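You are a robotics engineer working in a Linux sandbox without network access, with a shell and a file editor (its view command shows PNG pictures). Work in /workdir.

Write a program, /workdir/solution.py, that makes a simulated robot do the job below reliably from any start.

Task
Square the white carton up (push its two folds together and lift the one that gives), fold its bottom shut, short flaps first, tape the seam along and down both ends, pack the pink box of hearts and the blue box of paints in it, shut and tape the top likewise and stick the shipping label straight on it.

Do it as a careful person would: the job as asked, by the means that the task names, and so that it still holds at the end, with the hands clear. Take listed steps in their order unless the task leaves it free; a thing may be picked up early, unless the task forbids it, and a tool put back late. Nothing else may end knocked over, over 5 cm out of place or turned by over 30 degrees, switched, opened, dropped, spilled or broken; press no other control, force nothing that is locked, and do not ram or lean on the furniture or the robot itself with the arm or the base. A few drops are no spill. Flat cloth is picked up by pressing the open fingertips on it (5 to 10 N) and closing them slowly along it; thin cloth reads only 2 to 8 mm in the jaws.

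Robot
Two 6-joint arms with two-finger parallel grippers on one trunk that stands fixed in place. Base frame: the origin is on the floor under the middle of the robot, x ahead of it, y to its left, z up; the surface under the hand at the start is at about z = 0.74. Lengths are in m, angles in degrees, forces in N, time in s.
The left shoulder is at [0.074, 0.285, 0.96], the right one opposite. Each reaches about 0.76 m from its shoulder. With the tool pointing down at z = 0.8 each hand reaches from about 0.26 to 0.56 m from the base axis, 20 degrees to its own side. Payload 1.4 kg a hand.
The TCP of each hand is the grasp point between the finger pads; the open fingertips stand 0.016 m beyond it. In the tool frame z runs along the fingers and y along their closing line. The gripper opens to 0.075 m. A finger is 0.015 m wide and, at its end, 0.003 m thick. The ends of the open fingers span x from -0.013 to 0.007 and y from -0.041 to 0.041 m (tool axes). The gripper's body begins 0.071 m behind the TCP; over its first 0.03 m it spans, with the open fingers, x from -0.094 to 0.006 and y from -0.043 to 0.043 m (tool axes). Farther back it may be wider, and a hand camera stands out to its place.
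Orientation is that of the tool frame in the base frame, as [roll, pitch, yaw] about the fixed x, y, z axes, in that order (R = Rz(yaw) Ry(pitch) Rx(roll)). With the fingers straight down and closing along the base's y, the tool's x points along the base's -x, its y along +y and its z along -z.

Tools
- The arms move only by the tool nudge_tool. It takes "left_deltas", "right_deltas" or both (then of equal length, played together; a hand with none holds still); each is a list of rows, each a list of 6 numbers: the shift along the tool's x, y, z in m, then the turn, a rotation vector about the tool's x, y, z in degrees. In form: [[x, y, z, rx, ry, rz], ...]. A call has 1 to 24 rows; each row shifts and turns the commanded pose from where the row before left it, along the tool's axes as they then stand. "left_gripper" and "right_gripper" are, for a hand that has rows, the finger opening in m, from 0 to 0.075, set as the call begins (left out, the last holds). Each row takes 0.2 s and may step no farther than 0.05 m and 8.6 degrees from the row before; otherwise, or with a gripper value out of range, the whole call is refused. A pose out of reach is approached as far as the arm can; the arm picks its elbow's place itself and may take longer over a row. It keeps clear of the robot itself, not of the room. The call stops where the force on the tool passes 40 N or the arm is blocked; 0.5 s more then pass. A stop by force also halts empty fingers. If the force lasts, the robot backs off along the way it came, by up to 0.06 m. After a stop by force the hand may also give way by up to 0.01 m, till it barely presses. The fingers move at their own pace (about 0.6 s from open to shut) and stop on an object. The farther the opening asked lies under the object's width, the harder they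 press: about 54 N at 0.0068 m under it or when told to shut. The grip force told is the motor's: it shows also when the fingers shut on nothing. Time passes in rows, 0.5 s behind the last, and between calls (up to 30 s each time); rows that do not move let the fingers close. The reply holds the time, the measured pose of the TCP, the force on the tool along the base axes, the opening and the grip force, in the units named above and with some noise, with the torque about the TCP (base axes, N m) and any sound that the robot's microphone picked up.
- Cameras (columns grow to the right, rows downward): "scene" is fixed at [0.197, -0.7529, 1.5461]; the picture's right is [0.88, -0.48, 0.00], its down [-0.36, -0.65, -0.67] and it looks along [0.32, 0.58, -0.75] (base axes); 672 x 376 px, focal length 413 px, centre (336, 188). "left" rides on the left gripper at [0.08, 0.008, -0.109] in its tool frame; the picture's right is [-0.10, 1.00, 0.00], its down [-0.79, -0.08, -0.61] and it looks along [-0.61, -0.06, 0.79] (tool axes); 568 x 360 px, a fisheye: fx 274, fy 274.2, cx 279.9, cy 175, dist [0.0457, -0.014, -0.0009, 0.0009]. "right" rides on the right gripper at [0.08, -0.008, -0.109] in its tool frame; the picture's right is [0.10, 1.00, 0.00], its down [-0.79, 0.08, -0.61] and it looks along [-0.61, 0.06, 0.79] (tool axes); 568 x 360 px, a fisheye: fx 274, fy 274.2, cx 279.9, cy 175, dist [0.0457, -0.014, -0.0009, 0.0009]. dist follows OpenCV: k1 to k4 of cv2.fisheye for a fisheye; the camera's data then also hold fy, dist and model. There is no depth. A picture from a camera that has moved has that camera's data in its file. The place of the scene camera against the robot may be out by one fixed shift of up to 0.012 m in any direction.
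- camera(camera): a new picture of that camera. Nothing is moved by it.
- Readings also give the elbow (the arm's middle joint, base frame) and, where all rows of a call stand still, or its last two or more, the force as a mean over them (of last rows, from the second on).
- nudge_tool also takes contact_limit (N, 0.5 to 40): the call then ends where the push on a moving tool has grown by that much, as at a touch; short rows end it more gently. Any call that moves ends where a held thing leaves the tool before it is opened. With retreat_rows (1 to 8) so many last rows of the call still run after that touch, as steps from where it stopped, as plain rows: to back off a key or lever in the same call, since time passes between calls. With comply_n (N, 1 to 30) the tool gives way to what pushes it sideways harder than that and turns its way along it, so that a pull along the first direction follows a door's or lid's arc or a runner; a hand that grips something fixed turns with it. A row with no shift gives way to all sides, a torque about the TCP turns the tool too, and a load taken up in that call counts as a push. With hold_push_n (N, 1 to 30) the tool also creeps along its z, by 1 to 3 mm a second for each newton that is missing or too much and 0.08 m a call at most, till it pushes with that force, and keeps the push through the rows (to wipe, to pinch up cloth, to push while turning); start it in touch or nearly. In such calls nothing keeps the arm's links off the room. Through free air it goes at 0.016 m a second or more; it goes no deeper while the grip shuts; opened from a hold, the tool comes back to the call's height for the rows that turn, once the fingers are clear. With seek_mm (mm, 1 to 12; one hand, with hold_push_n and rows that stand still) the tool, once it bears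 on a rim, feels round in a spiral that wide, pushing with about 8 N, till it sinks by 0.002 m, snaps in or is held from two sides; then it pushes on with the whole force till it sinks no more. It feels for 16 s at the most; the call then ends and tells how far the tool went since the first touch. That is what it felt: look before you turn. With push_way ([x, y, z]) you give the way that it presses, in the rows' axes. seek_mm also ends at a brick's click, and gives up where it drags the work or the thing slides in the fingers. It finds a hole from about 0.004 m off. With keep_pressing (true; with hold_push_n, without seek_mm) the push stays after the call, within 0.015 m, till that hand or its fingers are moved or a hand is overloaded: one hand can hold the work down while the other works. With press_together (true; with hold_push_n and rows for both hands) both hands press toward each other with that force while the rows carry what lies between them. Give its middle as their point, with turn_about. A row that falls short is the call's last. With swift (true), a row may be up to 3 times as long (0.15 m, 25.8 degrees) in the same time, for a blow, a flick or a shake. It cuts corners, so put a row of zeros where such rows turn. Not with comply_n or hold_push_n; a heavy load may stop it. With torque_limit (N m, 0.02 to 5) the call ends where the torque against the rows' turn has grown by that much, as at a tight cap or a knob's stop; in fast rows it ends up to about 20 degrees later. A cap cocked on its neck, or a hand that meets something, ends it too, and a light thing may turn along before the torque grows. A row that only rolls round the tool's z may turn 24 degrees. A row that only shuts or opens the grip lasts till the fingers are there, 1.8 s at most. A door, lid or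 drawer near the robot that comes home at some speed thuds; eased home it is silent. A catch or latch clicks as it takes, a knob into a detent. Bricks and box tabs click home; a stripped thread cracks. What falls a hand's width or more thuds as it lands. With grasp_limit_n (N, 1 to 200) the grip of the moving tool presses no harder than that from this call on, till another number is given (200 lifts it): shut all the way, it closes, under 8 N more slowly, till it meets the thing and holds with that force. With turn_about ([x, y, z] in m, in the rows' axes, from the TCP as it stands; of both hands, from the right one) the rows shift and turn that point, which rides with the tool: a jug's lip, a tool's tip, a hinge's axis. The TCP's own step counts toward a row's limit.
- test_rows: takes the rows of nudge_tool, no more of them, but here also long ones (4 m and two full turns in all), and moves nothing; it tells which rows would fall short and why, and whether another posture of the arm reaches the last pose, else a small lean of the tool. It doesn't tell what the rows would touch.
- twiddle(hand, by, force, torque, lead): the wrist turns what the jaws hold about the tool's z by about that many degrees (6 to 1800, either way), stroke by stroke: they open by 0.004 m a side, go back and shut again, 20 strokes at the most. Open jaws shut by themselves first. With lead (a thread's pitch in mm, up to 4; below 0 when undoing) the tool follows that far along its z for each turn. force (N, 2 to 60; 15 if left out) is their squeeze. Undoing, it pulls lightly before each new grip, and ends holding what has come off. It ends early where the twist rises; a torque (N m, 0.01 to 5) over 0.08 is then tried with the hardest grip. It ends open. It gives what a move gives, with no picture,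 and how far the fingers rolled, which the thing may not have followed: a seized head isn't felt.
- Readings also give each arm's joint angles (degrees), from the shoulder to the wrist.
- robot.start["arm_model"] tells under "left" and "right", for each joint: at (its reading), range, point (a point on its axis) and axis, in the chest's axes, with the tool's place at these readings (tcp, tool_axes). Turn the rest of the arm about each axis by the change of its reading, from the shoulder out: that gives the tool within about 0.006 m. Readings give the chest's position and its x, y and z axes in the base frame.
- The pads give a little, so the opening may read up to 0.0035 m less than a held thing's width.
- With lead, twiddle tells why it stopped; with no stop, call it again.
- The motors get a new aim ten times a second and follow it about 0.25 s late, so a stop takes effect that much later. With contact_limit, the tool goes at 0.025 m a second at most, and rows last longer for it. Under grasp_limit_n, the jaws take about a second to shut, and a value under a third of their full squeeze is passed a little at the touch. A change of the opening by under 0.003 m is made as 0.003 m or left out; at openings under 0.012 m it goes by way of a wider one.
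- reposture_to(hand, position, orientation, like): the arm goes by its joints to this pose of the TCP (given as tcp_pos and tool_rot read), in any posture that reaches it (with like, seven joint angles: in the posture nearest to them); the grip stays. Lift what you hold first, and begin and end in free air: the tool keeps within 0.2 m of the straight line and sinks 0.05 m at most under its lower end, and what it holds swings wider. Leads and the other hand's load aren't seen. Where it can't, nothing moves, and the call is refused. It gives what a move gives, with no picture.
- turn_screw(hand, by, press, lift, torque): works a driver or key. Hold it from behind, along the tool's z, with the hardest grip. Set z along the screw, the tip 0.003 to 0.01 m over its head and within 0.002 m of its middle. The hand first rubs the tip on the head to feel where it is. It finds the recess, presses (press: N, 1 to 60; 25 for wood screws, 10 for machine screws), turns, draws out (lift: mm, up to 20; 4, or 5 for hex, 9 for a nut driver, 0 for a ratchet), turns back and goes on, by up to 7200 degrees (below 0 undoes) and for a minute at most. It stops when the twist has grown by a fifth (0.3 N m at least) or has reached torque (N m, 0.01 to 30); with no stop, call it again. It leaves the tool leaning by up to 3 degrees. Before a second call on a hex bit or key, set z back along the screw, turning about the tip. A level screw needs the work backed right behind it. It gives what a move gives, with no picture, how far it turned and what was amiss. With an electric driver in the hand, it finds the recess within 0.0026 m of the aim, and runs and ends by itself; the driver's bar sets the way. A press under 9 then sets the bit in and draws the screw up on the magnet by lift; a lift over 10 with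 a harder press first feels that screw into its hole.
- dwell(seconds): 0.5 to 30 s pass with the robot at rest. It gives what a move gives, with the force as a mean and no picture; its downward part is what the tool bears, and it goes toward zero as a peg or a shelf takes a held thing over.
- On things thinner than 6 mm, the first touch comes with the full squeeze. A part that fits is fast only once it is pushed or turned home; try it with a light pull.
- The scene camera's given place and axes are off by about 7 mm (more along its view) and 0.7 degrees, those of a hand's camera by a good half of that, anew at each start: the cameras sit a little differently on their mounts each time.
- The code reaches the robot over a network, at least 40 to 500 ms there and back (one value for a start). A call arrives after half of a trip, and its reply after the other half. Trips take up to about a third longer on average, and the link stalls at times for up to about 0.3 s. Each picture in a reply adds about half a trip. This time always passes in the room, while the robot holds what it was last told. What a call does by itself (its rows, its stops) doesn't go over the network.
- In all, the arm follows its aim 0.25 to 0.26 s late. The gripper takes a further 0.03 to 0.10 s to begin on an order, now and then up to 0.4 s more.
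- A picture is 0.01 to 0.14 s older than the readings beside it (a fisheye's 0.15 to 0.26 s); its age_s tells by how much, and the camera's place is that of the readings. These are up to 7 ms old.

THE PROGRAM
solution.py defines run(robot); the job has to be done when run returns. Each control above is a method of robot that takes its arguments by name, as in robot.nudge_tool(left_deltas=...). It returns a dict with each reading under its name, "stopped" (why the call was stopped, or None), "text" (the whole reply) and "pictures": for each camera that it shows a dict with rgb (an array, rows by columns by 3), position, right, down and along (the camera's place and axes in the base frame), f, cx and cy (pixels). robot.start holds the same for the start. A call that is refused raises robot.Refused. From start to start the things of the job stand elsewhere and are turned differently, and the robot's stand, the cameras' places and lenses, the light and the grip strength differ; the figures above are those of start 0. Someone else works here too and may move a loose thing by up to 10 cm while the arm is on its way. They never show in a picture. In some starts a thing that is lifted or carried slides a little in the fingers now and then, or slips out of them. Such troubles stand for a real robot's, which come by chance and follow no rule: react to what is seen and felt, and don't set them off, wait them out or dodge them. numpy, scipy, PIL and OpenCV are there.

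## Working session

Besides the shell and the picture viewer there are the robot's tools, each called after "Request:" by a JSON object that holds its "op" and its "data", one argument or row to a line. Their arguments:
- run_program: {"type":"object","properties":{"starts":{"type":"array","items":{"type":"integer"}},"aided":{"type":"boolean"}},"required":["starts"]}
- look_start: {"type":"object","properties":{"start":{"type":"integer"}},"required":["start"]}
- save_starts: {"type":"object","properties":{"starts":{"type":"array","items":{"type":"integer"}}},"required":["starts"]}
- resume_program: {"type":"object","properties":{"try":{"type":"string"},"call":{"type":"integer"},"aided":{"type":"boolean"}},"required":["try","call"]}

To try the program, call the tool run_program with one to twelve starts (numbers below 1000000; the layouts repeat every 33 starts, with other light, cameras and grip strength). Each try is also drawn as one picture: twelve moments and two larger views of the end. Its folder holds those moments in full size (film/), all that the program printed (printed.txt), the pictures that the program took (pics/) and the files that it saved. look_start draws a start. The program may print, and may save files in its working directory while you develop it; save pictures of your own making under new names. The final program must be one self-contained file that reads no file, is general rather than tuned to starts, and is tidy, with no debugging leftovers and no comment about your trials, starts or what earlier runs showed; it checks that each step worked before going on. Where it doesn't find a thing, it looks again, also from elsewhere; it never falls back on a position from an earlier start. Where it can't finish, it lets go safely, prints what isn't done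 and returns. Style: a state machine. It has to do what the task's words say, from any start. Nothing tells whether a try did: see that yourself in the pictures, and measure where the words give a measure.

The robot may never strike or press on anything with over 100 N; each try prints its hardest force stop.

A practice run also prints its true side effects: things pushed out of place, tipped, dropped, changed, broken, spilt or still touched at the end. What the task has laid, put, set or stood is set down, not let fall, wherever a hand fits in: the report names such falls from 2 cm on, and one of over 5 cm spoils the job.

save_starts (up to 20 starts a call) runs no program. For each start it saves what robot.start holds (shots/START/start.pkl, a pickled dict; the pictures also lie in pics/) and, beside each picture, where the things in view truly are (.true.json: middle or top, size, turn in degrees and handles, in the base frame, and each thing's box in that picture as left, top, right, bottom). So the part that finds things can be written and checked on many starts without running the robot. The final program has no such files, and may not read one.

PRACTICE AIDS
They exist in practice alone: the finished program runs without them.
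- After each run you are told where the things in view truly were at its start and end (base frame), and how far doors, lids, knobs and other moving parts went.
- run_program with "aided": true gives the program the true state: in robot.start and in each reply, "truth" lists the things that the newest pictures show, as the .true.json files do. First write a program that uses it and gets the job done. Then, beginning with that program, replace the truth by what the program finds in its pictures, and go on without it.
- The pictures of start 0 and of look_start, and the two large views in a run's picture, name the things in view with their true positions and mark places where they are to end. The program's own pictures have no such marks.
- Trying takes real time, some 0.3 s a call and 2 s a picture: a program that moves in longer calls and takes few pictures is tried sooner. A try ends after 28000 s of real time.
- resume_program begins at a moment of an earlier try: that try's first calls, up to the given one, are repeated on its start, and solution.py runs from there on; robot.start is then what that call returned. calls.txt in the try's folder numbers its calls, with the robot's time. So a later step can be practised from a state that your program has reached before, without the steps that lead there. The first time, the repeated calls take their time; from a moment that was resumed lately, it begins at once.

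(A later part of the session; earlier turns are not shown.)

```bash
cd /workdir && ./lg 140 400 | head -130
```

```text
#140 tumble:1673 l e[0 0 -2] 0d F[0 -7 1] R8 g0 r e[5 0 -1] 0d F[0 6 1] R5 g0 BW=95 |350 -53 891 y-90 t90
#141 tumble:1675 l e[1 0 -1] 0d F[0 -7 1] R7 g0 r e[2 0 -4] 0d F[0 7 1] R7 g0 BW=95 |350 -52 868 y-92 t89
#142 tumble:1675 l e[3 -1 12] 3d F[0 -8 -2] R10 g0 r e[2 -1 6] 2d F[0 9 -2] R9 g0 BW=96 |351 -51 861 y-92 t90
#143 tumble:1676 l e[0 1 -4] 1d F[0 -1 1] R2 g0 r e[2 1 2] 1d F[-1 -1 0] R3 g0 BW=96 |350 -50 861 y-92 t90
#144 tumble:1677 l e[1 0 -2] 0d F[0 0 0] R1 g0 r e[0 0 -2] 0d F[0 0 0] R3 g0 BW=96 |350 -50 861 y-92 t90
== #144 240s place_carton
#146 hover:1739 l e[0 2 -2] 1d F[0 0 1] R1 g60 BW=96 |350 -50 861 y-92 t90
#148 hover:1739 r e[-3 -1 -5] 1d F[-1 0 1] R1 g60 BW=96 |350 -50 861 y-92 t90
   fit card slr s0.70 [428,-65,-93,84,0,-4,1,1] +- [0.3,0.7,0.2,0.6]
== #151 256s fold_short_flaps
#152 hover:1739 l e[1 1 0] 0d F[0 0 0] R2 g60 r e[0 -2 3] 1d F[0 0 -1] R1 g60 BW=96 |350 -50 861 y-92 t90
#153 short_flaps:1747 r e[-2 0 -5] 1d F[-1 0 2] R1 g60 BW=96 |350 -50 861 y-92 t90
#154 short_flaps:1747 r e[0 -2 2] 0d F[0 0 1] R1 g60 BW=96 |350 -50 861 y-92 t90
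#155 short_flaps:1748 r e[0 -2 5] 1d F[0 0 -1] R1 g3 BW=93 |344 -56 862 y-89 t90
#156 short_flaps:1749 r e[1 1 3] 1d F[0 0 -3] R6 g3 BW=93 |345 -56 861 y-89 t90
#157 push_flap:1723 l e[0 1 1] 1d F[0 0 0] R4 g60 BW=93 |345 -56 861 y-89 t90
#158 push_flap:1725 l e[-3 -1 -1] 1d F[0 -4 -3] R6 g60 r e[1 1 3] 1d F[0 3 -3] R10 g3 BW=93 Lb=45 |345 -56 861 y-89 t90
#159 push_flap:1725 l e[-1 3 3] 0d F[1 -2 -6] R9 g60 r e[1 0 3] 1d F[0 1 -3] R7 g3 BW=93 Fb=-2 Lb=76 |346 -56 861 y-89 t90
#160 push_flap:1725 l e[0 8 -8] 2d F[0 1 -3] R4 g60 r e[1 0 3] 1d F[0 0 -4] R9 g3 BW=93 Fb=-2 Lb=132 |346 -57 861 y-89 t90
#161 push_flap:1727 l e[0 -2 -1] 1d F[0 0 0] R5 g60 r e[2 0 3] 1d F[0 0 -4] R11 g3 BW=93 Fb=-2 Lb=69 |346 -57 861 y-89 t90
#162 short_flaps:1752 l e[-2 4 -1] 1d F[1 -1 -1] R2 g0 BW=93 Fb=-2 Lb=69 |346 -57 861 y-89 t90
#163 short_flaps:1753 l e[-1 2 -1] 1d F[0 -1 0] R4 g0 BW=93 Fb=-2 Lb=69 |346 -57 861 y-89 t90
#164 short_flaps:1754 r e[-1 1 -8] 1d F[-1 0 3] R1 g60 BW=93 Fb=-2 Lb=69 |346 -56 861 y-89 t90
#165 push_flap:1723 r e[-1 1 -4] 0d F[0 0 1] R3 g60 BW=93 Fb=-2 Lb=69 |346 -56 861 y-89 t90
#166 push_flap:1725 l e[-1 1 -1] 0d F[0 -4 0] R3 g0 r e[3 -2 1] 1d F[0 4 -2] R7 g61 BW=93 Fb=-2 Lb=69 Rb=35 |347 -55 861 y-89 t90
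#167 push_flap:1725 l e[0 1 0] 0d F[0 -2 -1] R2 g0 r e[2 0 -1] 0d F[-1 1 -3] R6 g60 BW=93 Bb=-2 Fb=-2 Lb=69 Rb=79 |347 -56 861 y-89 t90
#168 push_flap:1725 l e[0 1 0] 0d F[1 -1 -1] R1 g0 r e[1 -5 -3] 1d F[-1 -1 -1] R5 g60 BW=93 Bb=-2 Fb=-2 Lb=69 Rb=124 |346 -56 861 y-89 t90
#169 push_flap:1727 l e[1 1 0] 0d F[0 0 0] R1 g0 r e[1 0 -2] 0d F[-1 0 1] R1 g60 BW=93 Bb=-2 Lb=69 Rb=64 |348 -59 861 y-89 t90
#170 short_flaps:1756 l e[0 -2 0] 0d F[0 0 0] R2 g0 r e[4 1 1] 0d F[-1 0 1] R3 g60 BW=93 Bb=-2 Lb=69 Rb=64 |348 -59 861 y-89 t90
   fit card slr s0.79 [427,-66,-90,86,63,57,-1,3] +- [0.4,0.8,0.2,0.7]
== #173 289s fold_long_flaps
#175 long_flaps:1777 r e[-1 1 -4] 0d F[-1 -2 2] R3 g50 BW=93 Bb=-2 Lb=69 Rb=64 |348 -59 861 y-89 t90
#177 long_flaps:1777 l e[0 1 -4] 1d F[1 0 1] R2 g50 BW=93 Bb=-2 Lb=69 Rb=64 |348 -59 861 y-89 t90
#178 long_flaps:1778 l e[1 0 -1] 1d F[1 0 1] R4 g50 r e[2 1 -3] 0d F[-1 -2 2] R3 g50 BW=93 Bb=-2 Lb=69 Rb=64 |348 -59 861 y-89 t90
#179 long_flaps:1779 l e[-1 -1 2] 0d F[1 0 1] R2 g50 r e[2 -2 0] 0d F[0 0 0] R3 g50 BW=93 Bb=-2 Lb=69 Rb=64 |348 -59 861 y-89 t90
#180 long_flaps:1780 l e[-2 1 1] 1d F[0 -1 -4] R6 g50 r e[-5 0 -2] 2d F[1 1 -4] R5 g50 BW=93 Fb=-2 Lb=112 Rb=108 |349 -59 861 y-89 t90
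#181 long_flaps:1781 l e[-2 0 1] 1d F[0 0 -8] R9 g50 r e[-4 1 -2] 1d F[2 1 -9] R10 g50 BW=93 Fb=-2 Lb=112 Rb=108 |349 -59 861 y-89 t90
#182 long_flaps:1782 l e[3 0 1] 1d F[-1 0 -8] R6 g23 r e[1 -2 -3] 1d F[1 1 -8] R9 g22 BW=90 Fb=5 Lb=112 Rb=110 Bt=3 |353 -61 861 y-91 t90
#183 long_flaps:1784 l e[3 0 1] 2d F[0 0 -7] R10 g23 r e[1 2 -3] 1d F[1 0 -8] R10 g22 BW=90 Bb=13 Fb=9 Lb=109 Rb=108 |352 -60 861 y-90 t90
#184 long_flaps:1784 l e[3 0 3] 1d F[0 0 -7] R9 g22 r e[2 2 -3] 2d F[0 -1 -7] R11 g22 BW=90 Bb=29 Fb=25 Lb=105 Rb=104 |351 -60 861 y-90 t90
#185 long_flaps:1784 l e[1 0 3] 1d F[-1 1 -7] R9 g22 r e[0 4 -2] 1d F[1 -2 -7] R10 g22 BW=90 Bb=43 Fb=40 Lb=103 Rb=101 |351 -60 861 y-89 t90
#186 long_flaps:1784 l e[-1 0 4] 0d F[0 0 -7] R9 g22 r e[0 4 -1] 1d F[0 -4 -6] R9 g22 BW=90 Bb=56 Fb=53 Lb=101 Rb=99 |351 -60 861 y-89 t90
#187 long_flaps:1786 l e[5 1 2] 1d F[-1 0 -4] R4 g29 BW=90 Bb=27 Fb=53 Lb=104 Rb=98 |351 -60 861 y-90 t90
#188 long_flaps:1787 l e[0 -2 4] 1d F[0 0 -1] R5 g50 BW=91 Bb=26 Fb=54 Lb=94 Rb=98 |350 -60 861 y-89 t90
#189 long_flaps:1788 l e[0 0 -4] 0d F[0 0 0] R5 g75 BW=91 Bb=26 Fb=54 Lb=88 Rb=98 |350 -61 862 y-89 t90
#190 long_flaps:1794 l e[13 3 3] 3d F[-2 -1 0] R6 g75 BW=93 Bb=32 Fb=54 Lb=89 Rb=99 |348 -61 862 y-88 t90
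#191 long_flaps:1794 l e[9 1 6] 2d F[-2 -1 -2] R7 g75 BW=93 Bb=38 Fb=54 Lb=89 Rb=99 |348 -61 862 y-88 t90
#192 long_flaps:1794 l e[9 -2 14] 3d F[0 2 0] R3 g75 BW=93 Bb=39 Fb=56 Lb=89 Rb=98 Ft=2 |347 -62 861 y-88 t90 >> ['stopped in row 4 (right hand): the held thing left the tool;
#193 long_flaps:1794 l e[7 -2 12] 2d F[-2 -2 -7] R12 g75 r e[-2 1 0] 1d F[0 -4 -6] R7 g22 BW=93 Bb=39 Fb=56 Lb=89 Rb=99 Ft=3 |345 -63 861 y-88 t90
#194 long_flaps:1796 r e[-2 2 -1] 1d F[2 1 -3] R7 g33 BW=93 Bb=39 Fb=56 Lb=89 Rb=98 Ft=3 |345 -64 861 y-87 t90
#195 long_flaps:1797 r e[-1 -1 -3] 1d F[0 0 1] R4 g34 BW=93 Bb=40 Fb=56 Lb=89 Rb=88 Ft=3 |341 -72 861 y-87 t90
#196 long_flaps:1800 l e[1 -7 10] 3d F[-2 0 -11] R14 g60 BW=93 Bb=64 Fb=73 Lb=89 Rb=89 Bt=2 |343 -72 861 y-86 t90
#197 long_flaps:1800 l e[-3 -7 4] 2d F[-2 1 -14] R17 g60 BW=93 Bb=90 Fb=90 Lb=90 Rb=90 |342 -72 861 y-86 t90
#198 long_flaps:1800 l e[0 -13 20] 4d F[-1 2 2] R4 g45 BW=93 Bb=82 Fb=84 Lb=90 Rb=90 |342 -72 861 y-86 t90 >> ['stopped in row 4 (left hand): the arm was blocked (hand on some
!! SETBACK  stopped in row 4 (left hand): the arm was blocked (hand on something outside); the commanded pose is now the measured one line 503
```

```bash
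cd /workdir && wc -l src/*.py && cat src/j_closing.py
```

```text
  218 src/a_geometry.py
  392 src/b_arms.py
  196 src/c_vision.py
  175 src/d_fitting.py
  127 src/e_things.py
   59 src/f_carton.py
  117 src/g_scene.py
  199 src/h_carrying.py
  213 src/i_opening.py
  199 src/j_closing.py
  130 src/z_job.py
 2025 total


# ---------------------------------------------------------------- folding and taping

class Folding:
    """Folds the upper flaps in. The walls give more easily than the flaps, so a hand always steadies them."""

    def __init__(self, scene):
        self.scene, self.rig = scene, scene.rig
        self.left, self.right = self.rig.left, self.rig.right

    @staticmethod
    def pad(R, way, gap):
        """The tip of the finger whose pad faces along a way."""
        return TIP - np.sign(way @ R[:, 1]) * gap / 2 * Y

    def push_flap(self, arm, hinge, way, R):
        """Folds a short flap with a finger's pad, while the other hand bears against the push."""
        at, other = self.pad(R, way, 0.06), self.rig.other(arm)
        hold = other.aim

        def both(angle):
            push = 4.5 * min(1, 0.3 + angle / 30) * (cos(angle) * way - sin(angle) * Z)
            return {arm.name: Aim(hinge + 0.05 * (sin(angle) * way + cos(angle) * Z), R, at, push),
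                    other.name: hold.pushing(hold.force - 3 * np.clip(min(angle / 15, 1.2 * cos(angle)), 0, 1) * way)}

        self.rig.move(**{arm.name: Aim(hinge - 0.02 * way + 0.052 * Z, R, at)}, jaws={arm.name: 0.06})
        for angles in np.array_split(np.linspace(0, 112, 13), 3):
            self.rig.move(**in_step(*map(both, angles)), gain=0.3)
        end = arm.here(at)
        self.rig.move(**{arm.name: [end.by(0.02 * Z), replace(end, p=at_height(end.p, hinge[2] + 0.06))],
                         other.name: hold}, free=True)

    @staticmethod
    def end_hinges(carton):
        """The hinges of the short flaps, each with the way the hand is turned there."""
        forward = tool(carton.state[2] + 90, 20)
        return [(carton.at(side * (HALF_LENGTH - CARD / 2), 0, -0.004), R)
                for side, R in ((-1, turn(carton.v, -22) @ forward), (1, forward @ turn(Y, -8)))]

    def hover(self, carton):
        (left_hinge, left_R), (right_hinge, right_R) = self.end_hinges(carton)
        self.rig.travel(Aim(left_hinge + 0.095 * Z - 0.02 * carton.u, left_R, self.pad(left_R, carton.u, 0.06)),
                        Aim(right_hinge + 0.095 * Z, right_R), jaws=dict.fromkeys(SIDES, 0.06))

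    def short_flaps(self, carton):
        rig, u = self.rig, carton.u
        (left_hinge, left_R), (right_hinge, right_R) = self.end_hinges(carton)
        pinch = Aim(right_hinge + 0.035 * Z, right_R)
        self.hover(carton)
        rig.move(right=pinch, times=2)
        rig.grip(right=0)
        rig.move(right=pinch.pushing(-3 * Z), gain=0)
        self.push_flap(self.left, left_hinge, u, left_R)
        stop = Aim(left_hinge - 0.004 * u - 0.015 * Z, left_R)
        rig.move(left=[stop.by(0.065 * Z - 0.036 * u), stop.by(-0.021 * u)], jaws={'left': 0}, free=True)
        rig.move(left=stop)
        rig.move(right=pinch.by(0.01 * Z), gain=0, jaws={'right': 0.06}, still=4)
        self.push_flap(self.right, right_hinge, -u, right_R)
        rig.move([stop.by(0.005 * Z - 0.026 * u), stop.by(0.075 * Z - 0.046 * u)], pinch.by(0.055 * Z + 0.04 * u),
                 free=True)

    @staticmethod
    def straddle(carton, name, roll, gap, inset=0.014, up=0.0, press=0.0):
        """Jaws round the end of a long flap, the inner finger on the short flap. Rolling them folds the long one."""
        side, tilt = SIDES[name], 68
        roll = max(roll, 15) if name == 'right' else roll
        level = tool(azimuth(side * carton.u) + 0.15 * roll * (name == 'left'), tilt)
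        at = vec(0.007, -np.sign(side * carton.v @ level[:, 1]) * gap / 2, 0.016 - 0.035 / sin(tilt))
        return Aim(carton.at(-side * LENGTH / 2, side * (0.071 - inset), up - 0.002 + 0.008 * sin(roll)),
                   level @ turn(Z, roll), at, -press * Z, Z if press > 3 else None)

    def long_flaps(self, carton):
        """Folds both long flaps over the short ones; the left hand ends holding them shut."""
        rig, left, right = self.rig, partial(self.straddle, carton, 'left'), partial(self.straddle, carton, 'right')

        def both(*arguments, **options):
            return left(*arguments, **options), right(*arguments, **options)

        above = both(0, 0.05, 0.025, 0.045)
        rig.travel(*(aim.back(0.075) for aim in above), jaws=dict.fromkeys(SIDES, 0.05))
        rig.move(*(aim.back(0.06) for aim in above))
        rig.move(*above)
        rig.move(*both(0, 0.05, 0.025, press=3), gain=0.3)
        rig.move(*both(0, 0.05, 0.025, press=7), gain=0.5)
        rig.move(*both(0, 0.022, press=7), jaws=dict.fromkeys(SIDES, 0.022), gain=0.5)
        for roll in (20, 40, 58, 76):
            rig.move(*both(roll, 0.022, press=7), gain=0.4)
        self.left.trim = np.zeros(6)
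        rig.move(left=left(45, 0.03, press=4), jaws={'left': 0.03}, gain=0.3)
        rig.move(left=left(10, 0.05, 0.03, 0.005), jaws={'left': 0.05}, gain=0.3)
        rig.move(left=Aim(carton.at(-0.06, 0.04, 0.056), tool(carton.state[2], 60, -16)), jaws={'left': OPEN}, free=True)

        def hold(up, press, roll=0.0, along=-0.03, soft=None):
            return Aim(carton.at(along, 0, up), tool(carton.state[2], 55, roll), force=-press * Z, soft=soft)

        for aim in (hold(0.054, 0, -16), hold(0.04, 2, -6), hold(0.028, 4)):
            rig.move(left=aim, gain=0.5)
        self.right.trim = np.zeros(6)
        rig.move(right=right(76, 0.034).pushing(-2 * Z, Z), jaws={'right': 0.034}, gain=0)
        rig.move(right=right(76, 0.034, up=0.003).back(0.06), free=True)
        for aim, gap in ((hold(0.016, 8), 0.06), (hold(0.006, 11), 0.06), (hold(0, 11, 0, 0, Z), 0.045),
                         (hold(0, 15, 0, 0, Z), 0.045)):
            rig.move(left=aim, jaws={'left': gap}, gain=0.5)
        if self.left.point()[2] > carton.rim[2] + 0.014:
            raise Setback('the long flaps do not go down')


@dataclass
class TapingPose:
    """How the arms pass each other: the carton's y, the grip's slant, the gun's last pitch, the left hand's hold."""
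    y: float
    slant: float
    pitch: float
    hold_at: tuple
    hold_turn: tuple


TAPING = {'bottom up': TapingPose(-0.065, 9, 80, (0.024, -0.026), (71, 36, -33)),
          'upright': TapingPose(-0.095, -1, 78, (0.015, -0.045), (46, 25, -37))}
ROLLER_RADIUS, TAPE_DOWN = 0.013, 0.058


class Taping:
    """Runs the gun's roller up the right wall, along the seam and down the left wall of the shut carton."""

    def __init__(self, scene):
        self.scene, self.rig, self.carton = scene, scene.rig, scene.carton
        self.left, self.right, self.pose = self.rig.left, self.rig.right, TAPING[self.carton.stance]
        self.grip = gun_grasp(ZERO, self.pose.slant, True).R
        self.wall = HALF_LENGTH + ROLLER_RADIUS

    def roller(self, along, up, pitch, push=(0, 0), soft=None):
        """The roller's middle by the carton's rim. The gun points down, pitched toward the right."""
        u = self.carton.u
        gun = frame(-self.carton.v, sin(pitch) * u - cos(pitch) * Z)
        return Aim(self.carton.at(along, 0, up), gun @ self.grip, GUN_ROLLER @ self.grip, push[0] * u + push[1] * Z, soft)

    def roll(self, *arguments, gain=0.5, **options):
        """Moves the roller; tells where it has got to, along the seam and above the rim."""
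        self.rig.move(right=self.roller(*arguments, **options), gain=gain)
        return np.array([self.carton.u, Z]) @ (self.right.point(self.right.aim.at) - self.carton.rim)

    def up_right_wall(self):
        u = self.carton.u
        self.rig.travel(right=self.roller(0.2, 0.03, -15))
        for along in (self.wall + 0.02, self.wall + 0.02, self.wall + 0.007):
            self.roll(along, -TAPE_DOWN, -15, gain=0.7)
        self.roll(self.wall, -TAPE_DOWN, -15, (-4, 0), gain=0.3)
        for up in (-0.035, -0.014):
            along, _ = self.roll(self.wall, up, -15, (-4, 0), u)
        self.roll(along, -0.012, -15, (-1.5, 0))
        if not any(self.roll(along, 0.018, -15, (0, 1), gain=0.7)[1] > 0.014 for _ in range(4)):
            raise Setback('the roller does not get over the rim')
        self.roll(along - 0.02, 0.018, -15, (-1, 0))
        self.roll(along - 0.025, 0.015, -15, (0, -10), gain=0.3)
        self.roll(0.06, 0.015, -12, (-1.5, -10), Z)

    def along_seam(self):
        here = self.left.here()
        self.rig.move(left=[here.by(0.02 * Z), here.by(0.04 * Z - 0.15 * self.carton.u)], free=True)
        self.rig.travel(left=pose_aim((0.34, 0.45, 0.98, 25, 40, 0)), jaws={'left': 0.04})
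        for along, pitch in ((0.03, -5), (-0.005, 5), (-0.035, 20), (-0.06, 40), (-0.078, 60), (-0.086, self.pose.pitch)):
            self.roll(along, 0.015, pitch, (-1.5, -10 if pitch < 50 else -7), Z)

    def down_left_wall(self):
        rig, pose, u = self.rig, self.pose, self.carton.u
        hold = Aim(self.carton.at(*pose.hold_at), tool(self.carton.state[2] + pose.hold_turn[0], *pose.hold_turn[1:]))
        rig.travel(left=hold.by(0.03 * Z))
        rig.move(left=hold.pushing(-14 * Z), gain=0.3, times=2)
        top = (self.right.point(self.right.aim.at) - self.carton.rim)[2]
        for goal in np.arange(-0.094, -0.14, -0.006):
            along, up = self.roll(goal, top, pose.pitch, (-1, -5), gain=0)
            if up < top - 0.005:
                break
        if not any(self.roll(min(along, -self.wall), -0.006, pose.pitch, (0, -2))[1] < 0 for _ in range(4)):
            raise Setback('the roller does not get over the rim')
        for goal in (-0.008, -0.02, -0.035, -0.05, -TAPE_DOWN):
            along, up = self.roll(-self.wall, goal, pose.pitch, (4.5, -1.5), u, gain=0.4)
        if up > -0.04:
            raise Setback('the roller does not get down the wall')
        self.roll(along, -TAPE_DOWN, pose.pitch, gain=0.3)
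        rig.move(left=hold.by(0.03 * Z), free=True)
        rig.travel(left=pose_aim((0.34, 0.45, 0.98, 25, 40, 0)))
        return along

    def cut(self, along):
        """Pitches the blade against the tape, then takes the gun away."""
        self.rig.heard = ''
        for pitch in (62, 50, 42, 34, 26):
            self.roll(along - 0.003, -TAPE_DOWN, pitch)
            if 'snap' in self.rig.heard:
                break
        self.rig.move(right=[self.roller(along - 0.02, up, pitch) for up in (-0.05, 0.06)], free=True)

    def lay(self):
        self.up_right_wall()
        self.along_seam()
        self.cut(self.down_left_wall())
```

```bash
cd /workdir && cat src/z_job.py && cat rs
```

```text
# ---------------------------------------------------------------- the job

class Job:
    """The state machine. Each state is a method that does a step, checks it and names the next state."""

    def __init__(self, robot):
        self.rig = Rig(robot)
        self.left, self.right = self.rig.left, self.rig.right
        self.scene = Scene(self.rig)
        self.boxes, self.gun = Boxes(self.scene, 'left'), Gun(self.scene, 'right')
        self.handling, self.folding = Handling(self.scene), Folding(self.scene)

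    def survey(self):
        self.scene.survey()
        return 'clear_work_place'

    def work_place(self):
        return Block(vec(self.handling.sheet_goal()[0], -0.05, TABLE), vec(0.3, 0.63, 1))

    def clear_work_place(self):
        keep_out = self.work_place()
        in_the_way = [name for name in BOXES
                      if keep_out.distance(posed(outline(BOXES[name][0]), self.scene.places[name])).min() < -0.012]
        if not in_the_way:
            return 'place_sheet'
        self.rig.travel(right=rest('right'))
        self.boxes.shift(max(in_the_way, key=lambda name: self.scene.places[name][1]), keep_out)
        return 'clear_work_place'

    def place_sheet(self):
        goal = self.handling.sheet_goal()
        off = self.scene.places['sheet'] - goal
        if -0.03 < off[0] < 0.01 and abs(off[1]) < 0.025 and abs(wrap(off[2])) < 6:
            return 'open_sheet'
        self.handling.slide_sheet(goal)
        return 'place_sheet'

    def open_sheet(self):
        self.look_at_tube(self.handling.lift_fold(22))
        return 'square_up'

    def look_at_tube(self, expected):
        return self.scene.measure(expected, (0.008, 0.012, 3, 10, 0.1, 0.1, 0.1, 0.1), [self.right])

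    def square_up(self):
        if 76 < self.scene.carton.state[3] < 104:
            return 'stand_up'
        self.look_at_tube(self.handling.over_bend(self.scene.carton))
        return 'square_up'

    def look_at_carton(self, expected, flap_doubt=4):
        return self.scene.measure(expected, (0.012, 0.012, 5, 8, *[flap_doubt] * 4), [self.left, self.right])

    def stand_up(self):
        self.scene.note_carton(self.handling.stand_up(self.scene.carton))
        return 'place_carton'

    def look_from_above(self):
        self.folding.hover(self.scene.carton)
        return self.look_at_carton(self.scene.carton)

    def place_carton(self):
        carton = self.look_from_above()
        goal = self.handling.closing_place(carton.stance)
        off = carton.state[:3] - goal
        if abs(off[0]) < 0.015 and abs(off[1]) < 0.012 and abs(off[2]) < 3.5:
            return 'fold_short_flaps'
        self.scene.note_carton(self.handling.shift(carton, goal))
        return 'place_carton'

    def fold_short_flaps(self):
        carton = self.scene.carton
        self.folding.short_flaps(carton)
        carton = self.look_at_carton(replace(carton, state=np.r_[carton.state[:4], 60, 60, carton.flaps[2:]]), 10)
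        if carton.flaps[:2].min() < 40:
            raise Setback('a short flap has not stayed folded')
        return 'fold_long_flaps'

    def fold_long_flaps(self):
        carton = self.scene.carton
        self.folding.long_flaps(carton)
        self.scene.measure(replace(carton, state=np.r_[carton.state[:4], np.full(4, 90)]),
                           (0.008, 0.008, 3, 2, 0.1, 0.1, 0.1, 0.1), [self.right])
        return 'take_gun'

    def take_gun(self):
        if self.gun.home is None:
            self.gun.turn_round()
        self.gun.take(TAPING[self.scene.carton.stance].slant)
        return 'tape'

    def tape(self):
        Taping(self.scene).lay()
        self.gun.park()
        carton = self.look_at_carton(self.scene.carton)
        return 'turn_over' if carton.stance == 'bottom up' else 'label'

    def turn_over(self):
        self.scene.note_carton(self.handling.turn_over(self.scene.carton))
        self.look_from_above()
        return 'pack'

    def pack(self):
        self.rig.travel(right=rest('right'))
        for name in PACKING_ORDER:
            self.boxes.pack(name)
        return 'place_carton'

    def label(self):
        return 'put_gun_back'

    def put_gun_back(self):
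        self.gun.put_back()
        return 'finish'

    def finish(self):
        self.rig.travel(rest('left'), rest('right'))

    def enter(self, state):
        return getattr(self, state)()

    def work(self, state='survey'):
        while state:
            state = self.enter(state)


def run(robot):
    Job(robot).work()
#!/bin/bash
# ./rs run call [extra go() arguments]
cat > solution.py <<F
import sys; sys.path.insert(0,'/workdir')
from ${M:-dev} import *
def run(robot): go(robot,${1:+resume=('$1',$2),}$3)
F
```

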